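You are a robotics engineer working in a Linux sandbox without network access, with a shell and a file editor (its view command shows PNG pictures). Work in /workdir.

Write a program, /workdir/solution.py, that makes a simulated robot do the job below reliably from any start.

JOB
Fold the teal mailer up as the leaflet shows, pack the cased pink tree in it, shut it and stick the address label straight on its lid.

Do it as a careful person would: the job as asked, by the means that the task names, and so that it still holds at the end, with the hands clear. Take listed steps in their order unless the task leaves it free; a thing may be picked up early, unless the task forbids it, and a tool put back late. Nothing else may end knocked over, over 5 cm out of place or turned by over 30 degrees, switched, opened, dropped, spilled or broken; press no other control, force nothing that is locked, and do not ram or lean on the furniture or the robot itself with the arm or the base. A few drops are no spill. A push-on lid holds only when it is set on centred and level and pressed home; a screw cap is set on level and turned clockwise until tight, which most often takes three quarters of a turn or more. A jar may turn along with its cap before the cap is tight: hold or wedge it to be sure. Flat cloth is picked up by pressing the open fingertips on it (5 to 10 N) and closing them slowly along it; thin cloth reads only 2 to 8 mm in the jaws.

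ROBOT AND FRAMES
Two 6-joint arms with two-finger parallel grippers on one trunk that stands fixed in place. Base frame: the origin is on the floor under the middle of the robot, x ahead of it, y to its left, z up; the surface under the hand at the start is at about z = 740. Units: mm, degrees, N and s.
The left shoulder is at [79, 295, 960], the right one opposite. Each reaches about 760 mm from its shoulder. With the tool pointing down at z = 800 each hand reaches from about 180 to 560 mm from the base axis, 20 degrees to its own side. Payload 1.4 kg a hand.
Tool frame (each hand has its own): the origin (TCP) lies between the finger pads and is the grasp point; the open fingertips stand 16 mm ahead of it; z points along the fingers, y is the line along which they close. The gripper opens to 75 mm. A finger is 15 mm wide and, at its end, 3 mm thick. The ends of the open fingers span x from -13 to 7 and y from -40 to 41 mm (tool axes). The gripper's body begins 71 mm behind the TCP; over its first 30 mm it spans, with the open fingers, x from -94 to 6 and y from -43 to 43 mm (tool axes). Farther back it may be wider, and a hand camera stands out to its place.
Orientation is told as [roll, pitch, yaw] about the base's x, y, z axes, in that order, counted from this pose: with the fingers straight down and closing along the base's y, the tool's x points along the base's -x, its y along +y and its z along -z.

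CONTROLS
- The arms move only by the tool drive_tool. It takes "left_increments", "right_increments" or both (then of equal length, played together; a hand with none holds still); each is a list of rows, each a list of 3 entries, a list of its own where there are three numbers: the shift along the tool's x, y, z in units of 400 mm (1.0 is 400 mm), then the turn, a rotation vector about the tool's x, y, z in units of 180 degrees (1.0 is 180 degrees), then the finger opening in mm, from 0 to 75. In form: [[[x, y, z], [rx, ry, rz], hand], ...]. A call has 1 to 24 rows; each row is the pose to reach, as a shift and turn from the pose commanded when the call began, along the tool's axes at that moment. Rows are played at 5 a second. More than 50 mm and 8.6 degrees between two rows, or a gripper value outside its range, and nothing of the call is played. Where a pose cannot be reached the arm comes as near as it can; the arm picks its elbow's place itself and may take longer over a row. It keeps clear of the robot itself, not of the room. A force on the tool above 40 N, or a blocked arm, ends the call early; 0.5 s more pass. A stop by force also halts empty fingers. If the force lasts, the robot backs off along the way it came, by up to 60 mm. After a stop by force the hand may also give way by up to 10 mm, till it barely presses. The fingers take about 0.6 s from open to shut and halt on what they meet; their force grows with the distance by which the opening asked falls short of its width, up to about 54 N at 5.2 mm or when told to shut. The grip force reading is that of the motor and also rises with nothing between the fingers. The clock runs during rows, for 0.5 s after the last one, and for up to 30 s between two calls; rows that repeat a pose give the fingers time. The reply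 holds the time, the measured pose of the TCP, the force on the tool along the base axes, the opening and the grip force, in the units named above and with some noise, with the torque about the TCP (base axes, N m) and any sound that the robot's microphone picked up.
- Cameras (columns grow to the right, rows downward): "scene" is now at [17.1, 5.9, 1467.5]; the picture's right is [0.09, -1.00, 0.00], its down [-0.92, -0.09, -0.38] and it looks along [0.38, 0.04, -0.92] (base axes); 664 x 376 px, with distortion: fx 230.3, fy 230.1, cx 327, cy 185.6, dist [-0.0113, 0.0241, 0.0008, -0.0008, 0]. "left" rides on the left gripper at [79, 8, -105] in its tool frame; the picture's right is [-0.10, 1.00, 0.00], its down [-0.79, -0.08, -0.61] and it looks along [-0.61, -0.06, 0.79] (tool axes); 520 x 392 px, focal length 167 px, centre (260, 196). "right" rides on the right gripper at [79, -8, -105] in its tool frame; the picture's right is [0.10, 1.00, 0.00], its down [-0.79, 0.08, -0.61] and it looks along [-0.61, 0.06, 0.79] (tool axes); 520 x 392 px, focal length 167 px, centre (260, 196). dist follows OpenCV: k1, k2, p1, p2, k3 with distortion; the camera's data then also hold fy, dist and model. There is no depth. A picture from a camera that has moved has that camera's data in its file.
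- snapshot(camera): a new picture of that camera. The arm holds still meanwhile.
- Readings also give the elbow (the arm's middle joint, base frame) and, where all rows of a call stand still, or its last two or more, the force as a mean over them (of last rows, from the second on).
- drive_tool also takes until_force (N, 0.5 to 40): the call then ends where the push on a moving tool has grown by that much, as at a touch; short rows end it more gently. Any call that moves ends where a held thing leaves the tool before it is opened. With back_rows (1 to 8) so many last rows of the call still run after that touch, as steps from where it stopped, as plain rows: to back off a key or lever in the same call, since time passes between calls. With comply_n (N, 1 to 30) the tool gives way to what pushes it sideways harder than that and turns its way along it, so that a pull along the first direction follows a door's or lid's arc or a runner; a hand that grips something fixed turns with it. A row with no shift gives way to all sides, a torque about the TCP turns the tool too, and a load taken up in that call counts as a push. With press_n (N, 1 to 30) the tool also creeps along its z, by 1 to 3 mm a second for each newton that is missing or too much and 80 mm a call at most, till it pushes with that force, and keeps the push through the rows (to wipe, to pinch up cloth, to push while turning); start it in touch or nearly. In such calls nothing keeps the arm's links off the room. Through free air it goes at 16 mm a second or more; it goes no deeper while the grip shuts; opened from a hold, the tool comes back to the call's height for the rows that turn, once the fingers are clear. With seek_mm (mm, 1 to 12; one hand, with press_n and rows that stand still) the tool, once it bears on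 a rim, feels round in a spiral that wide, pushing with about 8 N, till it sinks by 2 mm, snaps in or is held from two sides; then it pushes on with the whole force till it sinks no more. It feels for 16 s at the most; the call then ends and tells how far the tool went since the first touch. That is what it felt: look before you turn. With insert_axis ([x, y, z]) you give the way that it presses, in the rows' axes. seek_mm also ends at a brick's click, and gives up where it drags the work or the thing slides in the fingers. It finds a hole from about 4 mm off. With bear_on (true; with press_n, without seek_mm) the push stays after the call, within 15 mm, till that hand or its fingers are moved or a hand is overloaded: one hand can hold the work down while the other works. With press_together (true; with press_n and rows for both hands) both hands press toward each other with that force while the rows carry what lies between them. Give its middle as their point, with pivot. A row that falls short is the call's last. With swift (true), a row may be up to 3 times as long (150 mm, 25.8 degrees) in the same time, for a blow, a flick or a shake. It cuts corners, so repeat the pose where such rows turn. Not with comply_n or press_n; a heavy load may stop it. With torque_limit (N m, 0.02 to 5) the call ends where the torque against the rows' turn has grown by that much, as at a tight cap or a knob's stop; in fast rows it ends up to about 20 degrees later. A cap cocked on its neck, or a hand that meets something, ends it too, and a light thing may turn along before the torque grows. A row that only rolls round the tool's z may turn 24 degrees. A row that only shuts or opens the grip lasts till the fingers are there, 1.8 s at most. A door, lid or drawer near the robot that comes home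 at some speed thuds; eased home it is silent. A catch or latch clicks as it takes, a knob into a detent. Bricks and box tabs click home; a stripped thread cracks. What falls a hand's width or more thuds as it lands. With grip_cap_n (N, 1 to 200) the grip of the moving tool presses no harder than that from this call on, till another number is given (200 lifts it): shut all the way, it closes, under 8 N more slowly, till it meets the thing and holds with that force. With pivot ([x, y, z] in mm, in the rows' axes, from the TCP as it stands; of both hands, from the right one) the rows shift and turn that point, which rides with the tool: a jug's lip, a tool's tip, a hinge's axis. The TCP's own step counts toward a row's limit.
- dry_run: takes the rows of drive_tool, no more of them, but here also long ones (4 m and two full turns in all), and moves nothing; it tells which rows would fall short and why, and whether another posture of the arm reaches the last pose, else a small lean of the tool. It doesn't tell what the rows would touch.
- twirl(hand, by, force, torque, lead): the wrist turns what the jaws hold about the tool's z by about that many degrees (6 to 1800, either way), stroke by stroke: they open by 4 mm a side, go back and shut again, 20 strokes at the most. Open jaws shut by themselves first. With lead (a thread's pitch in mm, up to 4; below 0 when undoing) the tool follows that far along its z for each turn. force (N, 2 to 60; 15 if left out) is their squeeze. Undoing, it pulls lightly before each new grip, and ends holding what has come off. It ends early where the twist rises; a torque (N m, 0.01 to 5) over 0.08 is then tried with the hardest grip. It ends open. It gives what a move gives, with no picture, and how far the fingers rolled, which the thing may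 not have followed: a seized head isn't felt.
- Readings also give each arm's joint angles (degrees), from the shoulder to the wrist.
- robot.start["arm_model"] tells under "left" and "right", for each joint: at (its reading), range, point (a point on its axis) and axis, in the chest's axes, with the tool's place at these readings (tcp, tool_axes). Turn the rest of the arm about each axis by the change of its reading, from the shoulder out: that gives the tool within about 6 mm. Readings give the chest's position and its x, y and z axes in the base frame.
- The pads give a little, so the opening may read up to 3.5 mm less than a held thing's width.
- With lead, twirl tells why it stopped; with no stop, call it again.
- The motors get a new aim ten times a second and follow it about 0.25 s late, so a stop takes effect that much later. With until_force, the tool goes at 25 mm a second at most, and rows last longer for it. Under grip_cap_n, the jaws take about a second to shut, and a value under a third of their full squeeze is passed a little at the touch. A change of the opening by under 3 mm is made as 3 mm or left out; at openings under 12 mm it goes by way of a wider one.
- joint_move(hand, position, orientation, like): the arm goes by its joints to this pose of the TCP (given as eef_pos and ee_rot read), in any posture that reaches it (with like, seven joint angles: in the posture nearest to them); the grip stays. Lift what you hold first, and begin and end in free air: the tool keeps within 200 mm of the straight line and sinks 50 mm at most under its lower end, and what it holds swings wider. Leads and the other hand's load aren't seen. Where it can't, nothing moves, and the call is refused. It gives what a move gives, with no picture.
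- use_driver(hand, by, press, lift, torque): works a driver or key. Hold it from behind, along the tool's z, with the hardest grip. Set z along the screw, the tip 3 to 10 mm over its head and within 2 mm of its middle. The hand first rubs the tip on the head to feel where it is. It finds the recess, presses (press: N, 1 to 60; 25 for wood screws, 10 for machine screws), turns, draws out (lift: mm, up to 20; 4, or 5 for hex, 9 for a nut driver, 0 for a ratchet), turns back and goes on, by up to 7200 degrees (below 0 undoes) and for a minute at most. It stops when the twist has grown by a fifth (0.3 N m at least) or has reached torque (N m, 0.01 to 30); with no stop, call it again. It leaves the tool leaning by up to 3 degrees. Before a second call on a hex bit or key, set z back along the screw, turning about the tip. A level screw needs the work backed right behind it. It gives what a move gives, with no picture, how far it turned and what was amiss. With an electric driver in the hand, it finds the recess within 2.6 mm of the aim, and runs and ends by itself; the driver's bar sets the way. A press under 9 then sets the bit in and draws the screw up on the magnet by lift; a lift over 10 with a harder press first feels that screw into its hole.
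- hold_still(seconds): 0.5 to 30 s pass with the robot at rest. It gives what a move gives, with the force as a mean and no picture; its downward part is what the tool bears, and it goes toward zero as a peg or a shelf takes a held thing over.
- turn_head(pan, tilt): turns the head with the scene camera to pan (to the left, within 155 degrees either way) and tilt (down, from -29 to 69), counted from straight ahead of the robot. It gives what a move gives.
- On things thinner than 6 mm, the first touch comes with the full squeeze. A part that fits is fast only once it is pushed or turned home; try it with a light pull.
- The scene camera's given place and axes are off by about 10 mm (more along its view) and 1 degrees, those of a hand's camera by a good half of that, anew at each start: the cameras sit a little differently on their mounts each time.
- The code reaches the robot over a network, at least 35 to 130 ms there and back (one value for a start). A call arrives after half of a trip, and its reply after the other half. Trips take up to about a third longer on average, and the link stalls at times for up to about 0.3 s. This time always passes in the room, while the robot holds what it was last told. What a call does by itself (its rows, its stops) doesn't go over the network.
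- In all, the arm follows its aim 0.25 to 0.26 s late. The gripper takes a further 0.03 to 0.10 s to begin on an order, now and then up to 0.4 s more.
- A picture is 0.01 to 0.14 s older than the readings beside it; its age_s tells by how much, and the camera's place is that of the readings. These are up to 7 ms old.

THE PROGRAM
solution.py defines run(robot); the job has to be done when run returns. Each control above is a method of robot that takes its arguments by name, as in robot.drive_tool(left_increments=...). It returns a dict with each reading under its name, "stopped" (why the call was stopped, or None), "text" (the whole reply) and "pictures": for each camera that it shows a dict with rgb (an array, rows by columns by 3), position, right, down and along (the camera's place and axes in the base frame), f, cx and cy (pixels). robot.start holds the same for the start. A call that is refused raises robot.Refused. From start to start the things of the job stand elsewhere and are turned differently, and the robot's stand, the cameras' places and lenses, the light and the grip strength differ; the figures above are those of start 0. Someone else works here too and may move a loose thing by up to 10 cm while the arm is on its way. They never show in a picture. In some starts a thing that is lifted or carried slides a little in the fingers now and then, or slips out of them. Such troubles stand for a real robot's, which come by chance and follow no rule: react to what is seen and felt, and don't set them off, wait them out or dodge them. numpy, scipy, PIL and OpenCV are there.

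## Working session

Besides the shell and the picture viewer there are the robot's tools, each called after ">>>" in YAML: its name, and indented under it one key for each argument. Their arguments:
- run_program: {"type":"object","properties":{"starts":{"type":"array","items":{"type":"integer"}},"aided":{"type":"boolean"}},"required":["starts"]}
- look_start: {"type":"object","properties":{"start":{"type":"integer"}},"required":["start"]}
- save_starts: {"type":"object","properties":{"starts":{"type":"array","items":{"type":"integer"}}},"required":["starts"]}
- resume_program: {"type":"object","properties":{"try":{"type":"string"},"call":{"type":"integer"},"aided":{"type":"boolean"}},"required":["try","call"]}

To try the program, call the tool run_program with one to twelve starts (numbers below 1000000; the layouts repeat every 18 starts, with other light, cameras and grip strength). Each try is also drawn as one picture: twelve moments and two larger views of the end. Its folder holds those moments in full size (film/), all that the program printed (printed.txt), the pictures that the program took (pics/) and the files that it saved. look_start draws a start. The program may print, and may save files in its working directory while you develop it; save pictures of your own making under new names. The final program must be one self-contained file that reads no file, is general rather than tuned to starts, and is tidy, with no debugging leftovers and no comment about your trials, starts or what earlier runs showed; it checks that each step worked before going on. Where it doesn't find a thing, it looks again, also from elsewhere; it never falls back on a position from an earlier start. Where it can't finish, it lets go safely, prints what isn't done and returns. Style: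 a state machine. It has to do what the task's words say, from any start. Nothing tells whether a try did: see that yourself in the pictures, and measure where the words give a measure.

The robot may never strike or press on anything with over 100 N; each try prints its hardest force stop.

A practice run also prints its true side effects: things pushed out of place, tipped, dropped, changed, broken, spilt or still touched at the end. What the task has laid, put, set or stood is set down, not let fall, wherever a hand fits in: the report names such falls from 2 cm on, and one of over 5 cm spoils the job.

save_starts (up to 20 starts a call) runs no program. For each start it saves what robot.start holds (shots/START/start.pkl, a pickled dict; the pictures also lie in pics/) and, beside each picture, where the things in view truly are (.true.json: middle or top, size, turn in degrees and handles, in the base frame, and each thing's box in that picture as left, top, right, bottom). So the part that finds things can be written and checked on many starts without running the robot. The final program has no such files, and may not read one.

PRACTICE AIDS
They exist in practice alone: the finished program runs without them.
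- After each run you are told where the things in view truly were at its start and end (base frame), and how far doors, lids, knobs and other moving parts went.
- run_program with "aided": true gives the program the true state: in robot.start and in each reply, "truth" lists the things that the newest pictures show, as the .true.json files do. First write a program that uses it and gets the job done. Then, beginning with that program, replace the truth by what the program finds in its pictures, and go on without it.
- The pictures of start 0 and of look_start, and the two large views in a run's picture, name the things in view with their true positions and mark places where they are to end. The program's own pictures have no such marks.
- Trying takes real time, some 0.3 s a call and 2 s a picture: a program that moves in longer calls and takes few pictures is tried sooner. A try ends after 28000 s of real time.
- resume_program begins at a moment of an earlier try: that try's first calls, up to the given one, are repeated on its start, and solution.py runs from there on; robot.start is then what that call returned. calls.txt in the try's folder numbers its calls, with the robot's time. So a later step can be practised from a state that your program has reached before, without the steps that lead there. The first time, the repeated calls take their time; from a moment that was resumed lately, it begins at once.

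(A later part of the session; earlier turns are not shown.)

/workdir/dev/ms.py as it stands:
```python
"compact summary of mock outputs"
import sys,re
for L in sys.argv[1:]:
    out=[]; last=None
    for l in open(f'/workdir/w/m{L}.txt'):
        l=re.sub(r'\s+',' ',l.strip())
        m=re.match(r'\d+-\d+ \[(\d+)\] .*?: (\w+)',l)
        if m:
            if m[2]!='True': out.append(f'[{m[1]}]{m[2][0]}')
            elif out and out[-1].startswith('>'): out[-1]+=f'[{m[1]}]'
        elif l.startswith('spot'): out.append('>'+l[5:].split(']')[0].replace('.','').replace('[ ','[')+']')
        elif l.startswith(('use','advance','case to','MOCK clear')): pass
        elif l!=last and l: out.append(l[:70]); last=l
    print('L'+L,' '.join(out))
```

>>> run_program:
  starts: [0,3,5,12]
  aided: true

```text
start 0: the program ran to its end; ended at 1372 s after 645 calls; force stops 0; side effects: none; picture: runs/105_start0/film.png
truly, at the start (base frame, mm): teal mailer middle [306.0, 104.0, 741.0], turned -61.0 degrees; cased pink tree middle [344.0, 336.0, 760.0], turned 153.0 degrees; teal mailer inside top [310.0, 106.0, 743.0], turned -61.0 degrees; address label middle [546.0, -200.0, 815.0], turned -76.0 degrees; teal mailer left back ear middle [329.0, 243.0, 741.0], turned to 0.0 degrees (shut 90.0, open 0.0); teal mailer left outer wall middle [250.0, 207.0, 741.0], turned to -0.0 degrees (shut 90.0, open 0.0); teal mailer left wall top middle [234.0, 236.0, 741.0], turned to 0.0 degrees (shut 90.0, open 0.0); teal mailer left lid wing middle [413.0, 275.0, 741.0], turned to 0.0 degrees (shut 90.0, open 0.0); teal mailer back wall middle [383.0, 146.0, 741.0], turned to -0.0 degrees (shut 90.0, open 0.0); teal mailer left inner wall middle [219.0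, 264.0, 741.0], turned to 0.0 degrees (shut 90.0, open 0.0); teal mailer lid middle [459.0, 188.0, 741.0], turned to -0.0 degrees (shut 90.0, open 0.0); teal mailer left front ear middle [177.0, 160.0, 741.0], turned to -0.0 degrees (shut 90.0, open 0.0); teal mailer front wall middle [229.0, 62.0, 741.0], turned to 0.0 degrees (shut 90.0, open 0.0); teal mailer tuck flap middle [532.0, 227.0, 741.0], turned to -0.0 degrees (shut 90.0, open 0.0); teal mailer right back ear middle [435.0, 48.0, 741.0], turned to 0.0 degrees (shut 90.0, open 0.0); yellow citrine tree middle [306.0, 475.0, 772.0], turned -90.0 degrees
truly, at the end (base frame, mm): teal mailer middle [463.0, -9.0, 741.0], turned -151.0 degrees; cased pink tree middle [420.0, 344.0, 760.0], turned 146.0 degrees; teal mailer inside top [465.0, -13.0, 743.0], turned -151.0 degrees; address label middle [546.0, -200.0, 815.0], turned -76.0 degrees; yellow citrine tree middle [306.0, 475.0, 772.0], turned -90.0 degrees; blue sodalite tree middle [386.0, 475.0, 772.0], turned -90.0 degrees; purple amethyst tree middle [351.0, 535.0, 772.0], turned -90.0 degrees; orange carnelian tree middle [271.0, 535.0, 772.0], turned -90.0 degrees; red garnet tree middle [471.0, 475.0, 772.0], turned -90.0 degrees; stepped side middle [383.0, 601.0, 850.0], turned -90.0 degrees; green aventurine tree middle [436.0, 535.0, 772.0], turned -90.0 degrees; stepped side middle [383.0, 649.0, 850.0], turned -90.0 degrees; slotted block middle [384.0, 625.0, 750.0], turned -90.0 degrees; teal mailer right lid wing middle [430.0, -152.0, 845.0], turned to 0.7 degrees (shut 90.0, open 0.0); teal mailer tuck flap middle [538.0, -146.0, 912.0], turned to -1.0 degrees (shut 90.0, open 0.0); new roller middle [431.0, -700.0, 766.0], turned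 -90.0 degrees
truly, parts that move: teal mailer left back ear turns from 90 (shut) to 0 (open) degrees: 0 at the start, -19.7 to 134.7 on the way, 76.8 at the end; teal mailer left outer wall turns from 90 (shut) to 0 (open) degrees: -0 at the start, -0.2 to 1.8 on the way, 0.3 at the end; teal mailer left wall top turns from 90 (shut) to 0 (open) degrees: 0 at the start, -0.2 to 9.2 on the way, 1.2 at the end; teal mailer left lid wing turns from 90 (shut) to 0 (open) degrees: 0 at the start, -2.2 to 24.7 on the way, 5.6 at the end; teal mailer back wall turns from 90 (shut) to 0 (open) degrees: -0 at the start, -0 to 145.1 on the way, 72.4 at the end; teal mailer left inner wall turns from 90 (shut) to 0 (open) degrees: 0 at the start, 0 to 49 on the way, 25 at the end; teal mailer lid turns from 90 (shut) to 0 (open) degrees: -0 at the start, -37.5 to 8.7 on the way, -16.8 at the end; teal mailer left front ear turns from 90 (shut) to 0 (open) degrees: -0 at the start, -1.9 to 165.1 on the way, 94 at the end
est 361 87 25 86s
  spot [300. 140. -30.] 22s
  advance 439 6 True [300. 140. -30.] 54s
  use rr 2 [[45, 20, 60], [45, 10, 60]] hold bottom 44 6 at [296. 137. -31.] 117s
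422-475 [9] set the back wall: True | front ?/84 back ?/82 Lbear ?/-3 Rfear ?/-6 Rbear ?/-6 | box 299 131 -33 est 296 137 -31 202s
  use ll 0 [[30, 20, -10], [75, 20, -30]] hold bottom 64 2 at [296. 137. -31.] 5s
475-506 [10] fold in the left back ear: True | back ?/78 Lbear ?/77 | box 299 131 -33 est 295 137 -31 90s
  use ll 3 [[120, 30, -20], [90, 30, 0]] hold bottom 64 5 at [295. 137. -31.] 7s
506-541 [11] fold in the left front ear: True | front ?/70 Lfear 94/95 | box 304 125 -37 est 301 132 -36 107s
  spot [460.   0. -60.] 19s
  advance 557 8 True [460.   0. -60.] 61s
  use rr 2 [[15, 10, 50], [0, -20, 50]] hold bottom 64 3 at [462.   1. -60.] 103s
541-592 [12] fold in the right back ear: True | front ?/82 back ?/73 Linner ?/27 Rfear ?/-1 Rbear ?/79 | box 463 -9 -61 est 462 1 -60 178s
  use rr 2 [[150, 20, -40], [150, -40, -40]] hold bottom 64 3 at [462.   1. -60.] 5s
592-597 [13] fold in the right front ear: TROUBLE | front 81/80 back 72/73 lid -17/-18 Lbear 77/78 Rbear 78/79 | box 463 -9 -61 est 463 1 -60 20s
fold in the right front ear: no free way for the right hand
  use rr 3 [[180, 30, -10], [165, -30, -50]] hold bottom 64 4 at [462.   1. -60.] 5s
604-610 [13] fold in the right front ear: TROUBLE |  | box 463 -9 -61 est 463 0 -60 21s
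fold in the right front ear: no free way for the right hand
  use rr 3 [[-150, 30, 10], [-150, 10, -40]] hold bottom 64 4 at [463.   1. -60.] 5s
617-623 [13] fold in the right front ear: TROUBLE |  | box 463 -9 -61 est 463 1 -60 22s
fold in the right front ear: no free way for the right hand
  use rr 3 [[165, 20, -30], [165, -30, -50]] hold bottom 64 4 at [463.   1. -60.] 5s
  !! 637 right hand out of reach, approached as far as the arm can: row 13 (row 13: the arm would meet the other arm; short by 28.0 mm and 8.0 degrees)
630-637 [13] fold in the right front ear: TROUBLE |  | box 463 -9 -61 est 463 1 -60 28s
fold in the right front ear: a move ended early: out of reach
Not done: fold in the right front ear; straighten the back wall; crease the top of the left side; close the left side; press the left side home; crease the top of the right side; close the right side; press the right side home; pack the tree; bend the tuck flap; bend the left wing; bend the right wing; line the mailer up; shut the lid; lay the label on the lid; press the label down

start 3: the program ran to its end; ended at 2571 s after 1259 calls; force stops 1, the hardest at 45 N; side effects: none; picture: runs/105_start3/film.png
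truly, at the start (base frame, mm): teal mailer middle [270.0, 54.0, 741.0], turned -103.0 degrees; cased pink tree middle [506.0, 261.0, 760.0], turned -71.0 degrees; teal mailer inside top [274.0, 53.0, 743.0], turned -103.0 degrees; address label middle [443.0, -250.0, 815.0], turned -97.0 degrees; teal mailer right back ear middle [330.0, -73.0, 741.0], turned to 0.0 degrees (shut 90.0, open 0.0); teal mailer right outer wall middle [244.0, -60.0, 741.0], turned to -0.0 degrees (shut 90.0, open 0.0); teal mailer right wall top middle [237.0, -92.0, 741.0], turned to 0.0 degrees (shut 90.0, open 0.0); teal mailer right lid wing middle [420.0, -80.0, 741.0], turned to 0.0 degrees (shut 90.0, open 0.0); teal mailer right inner wall middle [230.0, -123.0, 741.0], turned to 0.0 degrees (shut 90.0, open 0.0); orange carnelian tree middle [271.0, 485.0, 772.0], turned -90.0 degrees; teal mailer back wall middle [356.0, 35.0, 741.0], turned to -0.0 degrees (shut 90.0, open 0.0); yellow citrine tree middle [306.0, 425.0, 772.0], turned -90.0 degrees; purple amethyst tree middle [351.0, 485.0, 772.0], turned -90.0 degrees; teal mailer lid middle [440.0, 16.0, 741.0], turned to -0.0 degrees (shut 90.0, open 0.0); stepped side middle [383.0, 551.0, 850.0], turned -90.0 degrees; teal mailer right front ear middle [161.0, -35.0, 741.0], turned to -0.0 degrees (shut 90.0, open 0.0)
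truly, at the end (base frame, mm): teal mailer middle [351.0, -39.0, 741.0], turned -77.0 degrees; cased pink tree middle [603.0, 414.0, 760.0], turned 76.0 degrees; teal mailer inside top [355.0, -38.0, 743.0], turned -77.0 degrees; address label middle [443.0, -250.0, 815.0], turned -97.0 degrees; yellow citrine tree middle [306.0, 425.0, 772.0], turned -90.0 degrees; purple amethyst tree middle [351.0, 485.0, 772.0], turned -90.0 degrees; blue sodalite tree middle [386.0, 425.0, 772.0], turned -90.0 degrees; orange carnelian tree middle [271.0, 485.0, 772.0], turned -90.0 degrees; stepped side middle [383.0, 551.0, 850.0], turned -90.0 degrees; green aventurine tree middle [436.0, 485.0, 772.0], turned -90.0 degrees; stepped side middle [383.0, 599.0, 850.0], turned -90.0 degrees; red garnet tree middle [471.0, 425.0, 772.0], turned -90.0 degrees; slotted block middle [384.0, 575.0, 750.0], turned -90.0 degrees; label feeder middle [483.0, -256.0, 777.0], turned -97.0 degrees; teal mailer right wall top middle [379.0, -164.0, 787.0], turned to 43.4 degrees (shut 90.0, open 0.0); teal mailer right inner wall middle [374.0, -142.0, 807.0], turned to 55.5 degrees (shut 90.0, open 0.0)
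truly, parts that move: teal mailer right back ear turns from 90 (shut) to 0 (open) degrees: 0 at the start, 0 to 154.3 on the way, 127.3 at the end; teal mailer right outer wall turns from 90 (shut) to 0 (open) degrees: -0 at the start, -0.1 to 91.3 on the way, 59.8 at the end; teal mailer right wall top turns from 90 (shut) to 0 (open) degrees: 0 at the start, 0 to 91.8 on the way, 43.4 at the end; teal mailer right lid wing turns from 90 (shut) to 0 (open) degrees: 0 at the start, -1.7 to 23.9 on the way, -1.7 at the end; teal mailer right inner wall turns from 90 (shut) to 0 (open) degrees: 0 at the start, 0 to 96.9 on the way, 55.5 at the end; teal mailer back wall turns from 90 (shut) to 0 (open) degrees: -0 at the start, -0 to 113.4 on the way, 56.4 at the end; teal mailer lid turns from 90 (shut) to 0 (open) degrees: -0 at the start, -11.7 to 8.1 on the way, -0.7 at the end; teal mailer right front ear turns from 90 (shut) to 0 (open) degrees: -0 at the start, -94.5 to 134.8 on the way, 87.4 at the end
inner 68/177 Lwing 0/-3 Rbear 76/73 Rwing ?/9 | box 420 -12 -26 est 418 -12 -25 89s
close the left side: the side is jammed
  use ll 17 [[90, 4, 0], [90, 4, 0]] at [420. -13. -26.] 0s
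942-960 [17] press the left side home: False | front ?/78 back ?/66 lid ?/-5 tuck ?/1 Lfear ?/90 Lbear ?/34 Louter ?/42 Linner ?/103 Lwing ?/2 Rbear ?/77 Rwing 4/3 | box 421 -12 -25 est 419 -15 -26 33s
  spot [340. 140.   0.] 5s
  advance 976 7 True [340. 140.   0.] 45s
  use rr 3 [[0, -16, 58], [0, -16, -2]] hold front 26 3 at [341. 140.   0.] 62s
960-1017 [18] crease the top of the right side: True | back ?/62 Lfear ?/75 Lbear ?/83 Louter 41/34 Ltop 34/80 Linner 63/23 Rfear ?/76 Router ?/24 Rtop ?/52 Rinner ?/20 | box 353 145 1 est 351 143 0 236s
  spot [320.  40. -10.] 9s
  advance 1032 5 True [320.  40. -10.] 47s
  use rr 6 [[0, 0, 42], [0, 0, 0]] hold front 26 3 at [324.  39. -10.] 65s
1017-1067 [19] close the right side: TROUBLE | front 89/88 Lfear 85/78 Lbear 84/79 Louter 41/41 Linner 63/13 Rfear 105/78 Rbear 93/75 Router 91/17 Rtop 17/52 Rinner 96/15 | box 328 42 -10 est 324 40 -11 163s
close the right side: the side is jammed
  spot [320.  20.   0.] 10s
  advance 1092 3 True [320.  20.   0.] 39s
  spot [320. -80. -20.] 5s
  advance 1111 5 True [320. -80. -20.] 41s
  use rr 4 [[0, 0, 42], [0, 0, 0]] hold front 26 7 at [320. -82. -20.] 128s
   fit 1127 right 0.54 165
1078-1152 [19] close the right side: TROUBLE | back 72/61 lid -8/-2 Lbear ?/88 Louter 41/33 Rfear 89/93 Rbear 150/88 Router 88/155 Rtop 36/52 Rinner 71/21 Rwing ?/11 | box 320 -80 -19 est 320 -83 -19 246s
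close the right side: the side is jammed
  spot [340. -20.  10.] 10s
  advance 1179 4 True [340. -20.  10.] 49s
  use rr 7 [[0, -20, 42], [0, -20, 0]] hold front 26 2 at [344. -21.  10.] 76s
1163-1216 [19] close the right side: TROUBLE | back 56/63 Lbear ?/81 Louter 41/28 Linner 62/42 Rfear 90/39 Rbear 128/40 Router 61/152 Rtop 42/52 Rinner 78/31 Rwing -2/-5 | box 347 -18 10 est 346 -18 10 178s
close the right side: the side is jammed
  use rr 8 [[0, -20, 42], [0, -20, 0]] hold front 26 10 at [344. -21.   9.] 0s
1224-1251 [19] close the right side: TROUBLE | lid ?/-8 Router 60/156 Rtop 47/52 Rinner 72/95 Rwing -2/-10 | box 346 -19 10 est 346 -20 10 95s
close the right side: the side is jammed
Not done: close the right side; press the right side home; pack the tree; bend the tuck flap; bend the left wing; bend the right wing; line the mailer up; shut the lid; lay the label on the lid; press the label down

start 5: the program did not end by itself; ended at 543 s after 309 calls; force stops 0; side effects: none; picture: runs/105_start5/film.png
truly, at the start (base frame, mm): teal mailer middle [355.0, 7.0, 741.0], turned -108.0 degrees; cased pink tree middle [573.0, 179.0, 760.0], turned -118.0 degrees; teal mailer inside top [359.0, 5.0, 743.0], turned -108.0 degrees; address label middle [573.0, -325.0, 815.0], turned -76.0 degrees; orange carnelian tree middle [321.0, 435.0, 772.0], turned -90.0 degrees; yellow citrine tree middle [356.0, 375.0, 772.0], turned -90.0 degrees; purple amethyst tree middle [401.0, 435.0, 772.0], turned -90.0 degrees; stepped side middle [433.0, 501.0, 850.0], turned -90.0 degrees; blue sodalite tree middle [436.0, 375.0, 772.0], turned -90.0 degrees; stepped side middle [433.0, 549.0, 850.0], turned -90.0 degrees; slotted block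 middle [434.0, 525.0, 750.0], turned -90.0 degrees; green aventurine tree middle [486.0, 435.0, 772.0], turned -90.0 degrees; red garnet tree middle [521.0, 375.0, 772.0], turned -90.0 degrees; teal mailer right inner wall middle [299.0, -166.0, 741.0], turned to 0.0 degrees (shut 90.0, open 0.0); walnut stand base middle [433.0, 700.0, 749.0], turned -90.0 degrees; teal mailer left inner wall middle [411.0, 180.0, 741.0], turned to 0.0 degrees (shut 90.0, open 0.0)
truly, at the end (base frame, mm): teal mailer middle [357.0, 10.0, 742.0], turned -107.0 degrees; cased pink tree middle [693.0, 361.0, 760.0], turned -169.0 degrees; teal mailer inside top [361.0, 9.0, 743.0], turned -107.0 degrees; address label middle [573.0, -325.0, 815.0], turned -76.0 degrees; orange carnelian tree middle [321.0, 435.0, 772.0], turned -90.0 degrees; yellow citrine tree middle [356.0, 375.0, 772.0], turned -90.0 degrees; purple amethyst tree middle [401.0, 435.0, 772.0], turned -90.0 degrees; stepped side middle [433.0, 501.0, 850.0], turned -90.0 degrees; blue sodalite tree middle [436.0, 375.0, 772.0], turned -90.0 degrees; stepped side middle [433.0, 549.0, 850.0], turned -90.0 degrees; green aventurine tree middle [486.0, 435.0, 772.0], turned -90.0 degrees; slotted block middle [434.0, 525.0, 750.0], turned -90.0 degrees; red garnet tree middle [521.0, 375.0, 772.0], turned -90.0 degrees; teal mailer left inner wall middle [410.0, 181.0, 754.0], turned to 25.0 degrees (shut 90.0, open 0.0); teal mailer right inner wall middle [305.0, -162.0, 753.0], turned to 23.7 degrees (shut 90.0, open 0.0); teal mailer left front ear middle [329.0, 135.0, 769.0], turned to -1.3 degrees (shut 90.0, open 0.0)
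truly, parts that move: teal mailer right inner wall turns from 90 (shut) to 0 (open) degrees: 0 at the start, 0 to 49.2 on the way, 23.7 at the end; teal mailer left inner wall turns from 90 (shut) to 0 (open) degrees: 0 at the start, 0 to 49.9 on the way, 25 at the end; teal mailer left wall top turns from 90 (shut) to 0 (open) degrees: 0 at the start, -0.1 to 9.6 on the way, 0.3 at the end; teal mailer left outer wall turns from 90 (shut) to 0 (open) degrees: -0 at the start, -0.1 to 0.7 on the way, -0 at the end; teal mailer left front ear turns from 90 (shut) to 0 (open) degrees: -0 at the start, -1.9 to -0 on the way, -1.3 at the end; teal mailer left back ear turns from 90 (shut) to 0 (open) degrees: 0 at the start, 0 to 0.7 on the way, 0.7 at the end; teal mailer right back ear turns from 90 (shut) to 0 (open) degrees: 0 at the start, -0.8 to 12.1 on the way, -0.8 at the end; teal mailer right lid wing turns from 90 (shut) to 0 (open) degrees: 0 at the start, 0 to 0 on the way, 0 at the end
0-16 [0] find where the cameras sit: True |  | box 355 7 -18 est 0 0 0 22s
16-47 [1] survey the table: True |  | box 355 7 -18 est 352 5 -18 58s
47-64 [2] make room: TROUBLE |  | box 355 7 -18 est 352 5 -18 23s
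make room: the fingers have missed the case
71-79 [2] make room: TROUBLE |  | box 355 7 -18 est 352 4 -18 14s
make room: the fingers have missed the case
  case to [651. 355.  15.] [693.0, 361.0, 760.0]
86-129 [2] make room: True |  | box 355 7 -18 est 353 4 -18 59s
  use ll 2 [[0, -1, -2], [0, -1, 47]] at [353.   4. -18.] 0s
129-155 [3] lift the left edge: True | Linner 25/24 | box 354 3 -18 est 352 1 -18 71s
  use rr 2 [[0, -1, 2], [0, -1, -47]] at [352.   1. -18.] 0s
  STOP 174 stopped in row 3 (right hand): the held thing left the tool; the commanded pose is now the measured one
155-182 [4] lift the right edge: True | Rinner 24/23 | box 354 4 -18 est 352 2 -18 70s
  use rr 2 [[90, -1, -2], [90, -1, 47]] hold bottom 64 6 at [352.   2. -18.] 6s
  STOP 208 stopped in row 4 (right hand): the held thing left the tool; the commanded pose is now the measured one
182-218 [5] crease the front wall: False | front ?/23 | box 357 3 -17 est 353 1 -17 116s
  use rr 2 [[90, -10, -2], [90, -10, 47]] hold bottom 64 6 at [353.   1. -17.] 6s
  STOP 244 stopped in row 3 (right hand): the held thing left the tool; the commanded pose is now the measured one
218-254 [5] crease the front wall: True | front ?/41 | box 356 3 -17 est 353 1 -17 118s
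  use rr 4 [[90, -25, -15], [90, -25, -4]] at [353.   1. -17.] 0s
254-272 [6] raise the front wall: True | front ?/80 | box 358 10 -17 est 355 8 -17 68s
  use rr 2 [[86, -1, 2], [86, -1, -47]] hold bottom 64 6 at [355.   8. -17.] 7s
272-309 [7] crease the back wall: True | back ?/13 | box 357 10 -17 est 354 7 -17 106s

start 12: the program ran to its end; ended at 1931 s after 1011 calls; force stops 1, the hardest at 40 N; side effects: none; picture: runs/105_start12/film.png
truly, at the start (base frame, mm): teal mailer middle [362.0, 139.0, 741.0], turned -105.0 degrees; cased pink tree middle [374.0, 405.0, 760.0], turned -164.0 degrees; teal mailer inside top [366.0, 138.0, 743.0], turned -105.0 degrees; address label middle [383.0, -198.0, 815.0], turned -103.0 degrees; teal mailer right inner wall middle [315.0, -37.0, 741.0], turned to 0.0 degrees (shut 90.0, open 0.0); teal mailer right wall top middle [323.0, -6.0, 741.0], turned to 0.0 degrees (shut 90.0, open 0.0); teal mailer left outer wall middle [393.0, 252.0, 741.0], turned to -0.0 degrees (shut 90.0, open 0.0); teal mailer left front ear middle [308.0, 269.0, 741.0], turned to -0.0 degrees (shut 90.0, open 0.0); teal mailer left wall top middle [402.0, 283.0, 741.0], turned to 0.0 degrees (shut 90.0, open 0.0); teal mailer right outer wall middle [332.0, 25.0, 741.0], turned to -0.0 degrees (shut 90.0, open 0.0); teal mailer right front ear middle [250.0, 54.0, 741.0], turned to -0.0 degrees (shut 90.0, open 0.0); teal mailer left inner wall middle [410.0, 314.0, 741.0], turned to 0.0 degrees (shut 90.0, open 0.0); teal mailer left back ear middle [475.0, 223.0, 741.0], turned to 0.0 degrees (shut 90.0, open 0.0); teal mailer front wall middle [278.0, 162.0, 741.0], turned to 0.0 degrees (shut 90.0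, open 0.0); teal mailer right back ear middle [417.0, 9.0, 741.0], turned to 0.0 degrees (shut 90.0, open 0.0); teal mailer back wall middle [447.0, 116.0, 741.0], turned to -0.0 degrees (shut 90.0, open 0.0)
truly, at the end (base frame, mm): address label middle [360.0, -26.0, 799.0], turned -69.0 degrees; yellow citrine tree middle [306.0, 525.0, 772.0], turned -90.0 degrees; blue sodalite tree middle [386.0, 525.0, 772.0], turned -90.0 degrees; orange carnelian tree middle [271.0, 585.0, 772.0], turned -90.0 degrees; purple amethyst tree middle [351.0, 585.0, 772.0], turned -90.0 degrees; red garnet tree middle [471.0, 525.0, 772.0], turned -90.0 degrees; green aventurine tree middle [436.0, 585.0, 772.0], turned -90.0 degrees; stepped side middle [383.0, 651.0, 850.0], turned -90.0 degrees; label feeder middle [422.0, -207.0, 777.0], turned -103.0 degrees; stepped side middle [383.0, 699.0, 850.0], turned -90.0 degrees; new roller middle [431.0, -650.0, 766.0], turned -90.0 degrees; slotted block middle [383.0, 675.0, 750.0], turned -90.0 degrees; roller cradle middle [431.0, -645.0, 752.0], turned -90.0 degrees; teal mailer right wall top middle [388.0, -91.0, 800.0], turned to 80.8 degrees (shut 90.0, open 0.0); teal mailer right outer wall middle [389.0, -95.0, 771.0], turned to 89.6 degrees (shut 90.0, open 0.0); teal mailer right inner wall middle [386.0, -88.0, 772.0], turned to 98.4 degrees (shut 90.0, open 0.0)
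truly, parts that move: teal mailer right inner wall turns from 90 (shut) to 0 (open) degrees: 0 at the start, 0 to 110.2 on the way, 98.4 at the end; teal mailer right wall top turns from 90 (shut) to 0 (open) degrees: 0 at the start, 0 to 101.3 on the way, 80.8 at the end; teal mailer left outer wall turns from 90 (shut) to 0 (open) degrees: -0 at the start, -0.2 to 90.5 on the way, 89.6 at the end; teal mailer left front ear turns from 90 (shut) to 0 (open) degrees: -0 at the start, -2.1 to 134.3 on the way, 89.5 at the end; teal mailer left wall top turns from 90 (shut) to 0 (open) degrees: 0 at the start, 0 to 96.4 on the way, 78.3 at the end; teal mailer right outer wall turns from 90 (shut) to 0 (open) degrees: -0 at the start, -0.6 to 90.5 on the way, 89.6 at the end; teal mailer right front ear turns from 90 (shut) to 0 (open) degrees: -0 at the start, -2.1 to 133.8 on the way, 89.5 at the end; teal mailer left inner wall turns from 90 (shut) to 0 (open) degrees: 0 at the start, 0 to 120.8 on the way, 100.9 at the end
se ll 18 [[0, -20, -42], [0, -20, 0]] hold front 26 3 at [434. 102.  11.] 0s
  !! 624 heard: click, click
565-636 [16] close the left side: True | front ?/89 back ?/85 Lfear 90/89 Lbear ?/90 Louter 90/90 Ltop 78/80 Linner 101/100 Rbear ?/84 | box 419 116 14 est 427 109 13 270s
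636-636 [17] press the left side home: True |  | box 419 116 14 est 427 109 13 0s
  spot [400. 220.  40.] 4s
  advance 652 6 True [400. 220.  40.] 33s
  use rr 2 [[0, -28, 58], [0, -28, -2]] hold front 26 1 at [406. 216.  40.] 42s
636-698 [18] crease the top of the right side: True | Lbear 90/90 Rfear ?/83 Rbear ?/74 Router ?/26 Rtop ?/67 Rinner ?/6 | box 398 224 43 est 406 219 41 237s
  use rr 8 [[0, -40, 42], [0, -40, 0]] hold front 26 8 at [406. 219.  41.] 0s
  !! 738 heard: click, click
698-750 [19] close the right side: True | Rfear ?/89 Rbear ?/89 Router ?/89 Rtop ?/80 Rinner ?/100 | box 401 225 42 est 410 219 41 194s
750-750 [20] press the right side home: True |  | box 401 225 42 est 410 219 41 0s
  spot [320. -40.  20.] 6s
   fit 754 left 0.56 77
  advance 764 10 True [320. -40.  20.] 36s
  use ll 3 [[-90, -20, 0], [-90, -20, 0]] at [325. -46.  20.] 52s
  case to [325. -46. 110.] [319.0, -37.0, 763.0]
750-794 [21] pack the tree: True | Rtop 81/80 | box 321 -40 21 est 324 -46 20 97s
  use ll 3 [[-75, -40, -40], [-75, -40, -30]] hold lid 34 2 at [324. -46.  20.] 2s
794-832 [22] bend the tuck flap: True | tuck ?/70 | box 312 -44 23 est 315 -48 21 108s
  use ll 3 [[30, 40, -40], [30, -10, -60]] hold tuck 30 6 at [315. -48.  21.] 2s
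   fit 860 left 0.52 192
   fit 869 scene left right 0.59 652
832-869 [23] bend the left wing: True | Lwing ?/87 | box 310 -45 24 est 315 -52 22 104s
  use rr 0 [[0, -10, 60], [-30, -10, 60]] hold tuck 30 6 at [315. -52.  22.] 2s
   fit 881 right 0.60 97
   fit 905 scene left right 0.59 640
869-905 [24] bend the right wing: True | Rwing 89/87 | box 310 -45 23 est 313 -49 22 97s
  spot [360. -20.  20.] 3s
  advance 920 3 True [360. -20.  20.] 33s
   fit 924 scene left right 0.59 702
905-924 [25] line the mailer up: True |  | box 355 -12 21 est 359 -19 20 44s
  use ll 4 [[-90, -40, -23], [-90, -40, 3]] at [359. -19.  20.] 0s
924-953 [26] shut the lid: True | back ?/91 lid ?/91 tuck ?/89 Router 90/89 Rinner 98/100 | box 357 -13 22 est 362 -20 20 62s
953-985 [27] lay the label on the lid: True |  | box 357 -12 21 est 361 -18 19 90s
985-1011 [28] press the label down: True | Rfear 90/90 | est 360 -19 19 34s
The mailer is folded, packed, shut and labelled.
```

```bash
cd /workdir; free -m | head -2; cat /sys/fs/cgroup/memory.max /sys/fs/cgroup/memory.events 2>/dev/null | tr '\n' ' '; tail -3 runs/105_start5/printed.txt | cut -c1-200; tail -2 runs/105_start5/calls.txt | cut -c1-200; ls runs/105_start5 | grep -v 'fit\|ck'; echo; head -36 runs/105_start0/printed.txt | grep -v STOP | cut -c1-150; cd dev; python3 ms.py 1 2 4 6 8 9 10 13 14 15 16 17 7
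```

```text
               total        used        free      shared  buff/cache   available
Mem:            3984         340        2923          13         946        3643
254-272 [6] raise the front wall: True | front ?/80 | box 358 10 -17 est 355 8 -17 68s
  use rr 2 [[86, -1, 2], [86, -1, -47]] hold bottom 64 6 at [355.   8. -17.] 7s
272-309 [7] crease the back wall: True | back ?/13 | box 357 10 -17 est 354 7 -17 106s
308 543.0 s snapshot
309 543.2 s snapshot
calls.txt
film
film.png
log.txt
pics
printed.txt
solution.py

0-16 [0] find where the cameras sit: True |  | box 306 104 29 est 0 0 0 21s
16-47 [1] survey the table: True |  | box 306 104 29 est 303 112 30 57s
47-53 [2] make room: TROUBLE |  | box 306 104 29 est 303 112 30 8s
make room: no hand can move the case
  spot [360. 100.  20.] 50s
  advance 78 3 True [361. 102.  19.] 69s
  use ll 2 [[0, -1, -2], [0, -1, 47]] at [360. 101.  19.] 129s
57-111 [3] lift the left edge: True | Linner 23/23 | box 363 88 18 est 362 98 19 192s
  use rr 2 [[0, -10, 3], [0, -10, -47]] at [362.  98.  19.] 0s
111-142 [4] lift the right edge: True | Rinner ?/26 | box 363 87 18 est 361 96 19 68s
  use ll 2 [[-90, -1, 3], [-90, -1, -47]] hold bottom 64 6 at [361.  96.  19.] 7s
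142-180 [5] crease the front wall: False | front ?/18 | box 364 87 17 est 362 96 19 120s
  use ll 2 [[-90, -17, 3], [-90, -17, -47]] hold bottom 0 7 at [362.  96.  19.] 7s
180-220 [5] crease the front wall: True | front ?/37 | box 368 89 17 est 366 97 19 115s
  use ll 10 [[-90, -25, 17], [-90, -25, 4]] at [366.  97.  19.] 0s
220-228 [6] raise the front wall: TROUBLE | front 41/37 Rinner 25/25 | box 374 88 19 est 366 97 19 12s
raise the front wall: a move ended early: stopped in row 1 (left hand): the held thing left the tool; the commanded pose is now the measured one
  use ll 6 [[-90, -35, 16], [-90, -35, 4]] at [372.  97.  21.] 0s
235-254 [6] raise the front wall: True | front ?/81 | box 376 79 19 est 374 88 20 71s
  use ll 2 [[-86, -1, -2], [-86, -1, 47]] hold bottom 64 6 at [374.  88.  20.] 7s
254-290 [7] crease the back wall: True | back ?/12 | box 376 78 19 est 373 89 21 100s
  use ll 9 [[-25, -12, -62], [-77, -69, -27]] hold bottom 64 3 at [373.  89.  21.] 57s
290-326 [8] raise the back wall: False | back ?/48 Lwing 6/7 | box 369 78 22 est 367 88 23 183s
  use ll 2 [[-67, -30, -39], [-83, -43, -14]] hold bottom 0 6 at [367.  88.  23.] 26s
326-363 [8] raise the back wall: True | back ?/67 | box 367 78 22 est 365 88 24 137s
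  use ll 4 [[-15, 20, -60], [-15, 20, -60]] hold bottom 44 5 at [365.  88.  24.] 12s
363-393 [9] set the back wall: False | back ?/77 lid ?/-11 | box 365 78 23 est 363 87 25 99s
  use ll 2 [[-15, 20, -60], [-15, 20, -60]] hold bottom 44 6 at [363.  87.  25.] 12s
393-422 [9] set the back wall: False | lid ?/-18 | box 364 78 23 est 361 87 25 86s
  spot [300. 140. -30.] 22s
  advance 439 6 True [300. 140. -30.] 54s
  use rr 2 [[45, 20, 60], [45, 10, 60]] hold bottom 44 6 at [296. 137. -31.] 117s
L1 [3]T lift the left edge: there is no place where the hands can do it [3]T [3]T [3]T [3]T Not done: lift the left edge; lift the right edge; crease the front waTraceback (most recent call last):
  File "/workdir/dev/ms.py", line 5, in <module>
    for l in open(f'/workdir/w/m{L}.txt'):
             ~~~~^^^^^^^^^^^^^^^^^^^^^^^^
FileNotFoundError: [Errno 2] No such file or directory: '/workdir/w/m2.txt'
```

```bash
cd /workdir; grep -v 'STOP.*left the' runs/105_start3/printed.txt | head -75 | cut -c1-165
```

```text
0-16 [0] find where the cameras sit: True |  | box 270 54 -13 est 0 0 0 22s
16-47 [1] survey the table: True |  | box 270 54 -13 est 268 51 -13 59s
47-55 [2] make room: TROUBLE |  | box 270 54 -13 est 268 51 -13 13s
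make room: the fingers have missed the case
62-68 [2] make room: TROUBLE |  | box 270 54 -13 est 268 50 -13 7s
make room: no hand can move the case
  case to [605. 415.  75.] [603.0, 414.0, 760.0]
72-95 [2] make room: True |  | box 270 54 -13 est 268 50 -13 44s
  spot [360. 120.  10.] 43s
  advance 117 5 True [366. 119.  11.] 82s
  use ll 2 [[0, -1, -2], [0, -1, 47]] at [367. 120.  11.] 135s
95-148 [3] lift the left edge: True | Linner 24/23 | box 369 119 11 est 368 117 11 195s
  use rr 3 [[0, -17, 2], [0, -17, -47]] at [368. 117.  11.] 0s
148-179 [4] lift the right edge: True | Rinner ?/25 | box 369 121 11 est 368 117 11 69s
  use ll 2 [[-90, -1, 3], [-90, -1, -47]] hold bottom 64 6 at [368. 117.  11.] 6s
179-218 [5] crease the front wall: False | front ?/23 | box 369 122 11 est 367 118 11 112s
  use ll 2 [[-90, -25, 3], [-90, -25, -47]] hold bottom 0 7 at [367. 118.  11.] 8s
218-255 [5] crease the front wall: True | front ?/43 | box 369 122 10 est 368 118 10 112s
  use ll 4 [[-90, -25, 15], [-90, -25, 4]] at [368. 118.  10.] 0s
255-272 [6] raise the front wall: True | front ?/80 | box 369 116 10 est 368 113 10 69s
  use ll 2 [[-86, -1, -2], [-86, -1, 47]] hold bottom 64 6 at [368. 113.  10.] 7s
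272-308 [7] crease the back wall: True | back ?/14 | box 369 116 11 est 368 114 11 108s
  spot [340. 160. -10.] 38s
  advance 322 4 True [340. 160. -10.] 42s
  use rr 8 [[29, -17, 61], [83, -73, 16]] hold bottom 0 6 at [338. 159. -10.] 201s
308-363 [8] raise the back wall: True | back ?/63 Rwing ?/5 | box 335 162 -12 est 333 158 -11 326s
  spot [280. 120. -20.] 28s
  advance 378 4 True [280. 120. -20.] 45s
  use rr 4 [[30, 20, 60], [45, 0, 60]] hold bottom 44 5 at [279. 119. -20.] 122s
363-414 [9] set the back wall: False |  | box 270 124 -24 est 269 121 -24 207s
  use rr 4 [[30, 20, 60], [30, 20, 60]] hold bottom 44 5 at [269. 121. -24.] 11s
414-441 [9] set the back wall: False |  | box 262 126 -27 est 260 122 -27 91s
  use rr 4 [[30, 20, 60], [30, 20, 60]] hold bottom 44 5 at [260. 122. -27.] 14s
441-468 [9] set the back wall: False |  | box 262 126 -26 est 260 123 -26 108s
  spot [400.  20.  30.] 16s
  STOP 477 stopped in row 2 (left hand): the force on the tool passed its limit at 45 N (the readings are from after the stop); the commanded pose is now the measure
468-477 [10] fold in the left back ear: TROUBLE | front 93/79 back 57/59 lid -1/5 Linner 24/28 Rfear -94/-1 Rwing ?/8 | box 258 113 -13 est 261 123 -26 87s
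fold in the left back ear: a move ended early: stopped in row 2 (left hand): the force on the tool passed its limit at 45 N (the readings are from after the stop); t
  !! 479 left hand out of reach, approached as far as the arm can: row 1 (row 1: the arm can't take that pose from this posture; short by 0.0 mm and 4.0 degrees)
  spot [400.  20.  30.] 11s
  advance 497 7 False [339.  81.  10.] 46s
  advance 516 4 True [400.  20.  30.] 37s
  use ll 0 [[-30, 0, -60], [0, -20, -50]] hold bottom 64 6 at [403.  19.  30.] 123s
483-550 [10] fold in the left back ear: True | front ?/82 lid ?/-2 Lbear ?/77 Linner 24/25 Rwing ?/5 | box 405 22 30 est 403 19 30 192s
  use ll 2 [[-135, 10, 20], [-150, -40, 40]] hold bottom 64 6 at [403.  19.  30.] 5s
550-580 [11] fold in the left front ear: True | Lfear ?/76 | box 405 21 30 est 403 18 30 81s
  spot [440. 160. -30.] 17s
  advance 596 8 True [440. 160. -30.] 50s
  use rr 0 [[30, 0, 60], [0, -20, 60]] hold bottom 64 6 at [438. 158. -30.] 86s
580-631 [12] fold in the right back ear: True | front 82/83 Lfear 77/77 Rbear ?/78 | box 440 162 -30 est 437 158 -30 158s
  use rr 3 [[165, 10, -30], [165, -30, -50]] hold bottom 64 6 at [437. 158. -30.] 5s
631-663 [13] fold in the right front ear: False |  | box 440 162 -30 est 438 158 -30 86s
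  use rr 3 [[165, 10, -30], [165, -30, -50]] hold bottom 64 6 at [438. 158. -30.] 4s
663-695 [13] fold in the right front ear: True | front 76/78 Rfear ?/77 | box 440 162 -30 est 439 159 -30 97s
  use rr 2 [[-30, 50, 30], [-30, 50, 30]] hold front 26 20 at [439. 159. -30.] 9s
695-727 [14] straighten the back wall: False | front 81/81 back ?/63 | box 439 162 -31 est 436 159 -30 111s
  spot [400.   0. -20.] 1s
  advance 742 6 True [400.   0. -20.] 35s
  use ll 2 [[0, -22, -58], [0, -22, 2]] hold front 26 6 at [401.   0. -20.] 42s
727-787 [15] crease the top of the left side: True | Louter ?/25 Ltop ?/26 Linner ?/45 Rinner 25/27 Rwing 4/5 | box 408 5 -20 est 405 0 -20 209s
  use ll 13 [[0, -30, -42], [0, -30, 0]] hold front 26 6 at [405.   0. -20.] 0s
787-823 [16] close the left side: TROUBLE | front 89/88 back 64/59 Lfear 90/75 Lbear 90/74 Louter 90/16 Ltop 10/26 Linner 106/44 Rfear 77/80 Rbear 76/78 | box 410 3 
close the left side: the side is jammed
  use ll 22 [[90, 4, 0], [90, 4, 0]] at [408.  -7. -22.] 0s
834-850 [17] press the left side home: False | front ?/77 back ?/65 Lfear ?/79 Lbear ?/35 Louter ?/91 Ltop ?/80 Linner ?/110 | box 409 -5 -21 est 407 -8 -22 34s
  use ll 18 [[0, -40, -42], [0, -40, 0]] hold front 26 6 at [407.  -8. -22.] 0s
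850-877 [16] close the left side: TROUBLE | front 90/89 lid ?/-6 Lfear 87/54 Lbear 81/39 Louter 53/93 Ltop 42/80 Linner 68/111 | box 413 -9 -24 est 408 -9 -22 86s
close the left side: the side is jammed
  use ll 19 [[90, 4, 0], [90, 4, 0]] at [416. -10. -25.] 0s
888-905 [17] press the left side home: False | front ?/77 lid ?/-2 Lfear ?/80 Lbear ?/87 | box 416 -8 -24 est 414 -11 -24 34s
  use ll 18 [[0, -40, -42], [0, -40, 0]] hold front 26 6 at [414. -11. -24.] 0s
905-931 [16] close the left side: TROUBLE | front 90/90 back 62/57 lid ?/6 tuck ?/-6 Lfear 87/59 Lbear 86/143 Louter 55/98 Linner 68/177 Lwing 0/-3 Rbear 76/73 Rwing
close the left side: the side is jammed
  use ll 17 [[90, 4, 0], [90, 4, 0]] at [420. -13. -26.] 0s
942-960 [17] press the left side home: False | front ?/78 back ?/66 lid ?/-5 tuck ?/1 Lfear ?/90 Lbear ?/34 Louter ?/42 Linner ?/103 Lwing ?/2 Rbear ?/77 Rwing 4/3 |
```

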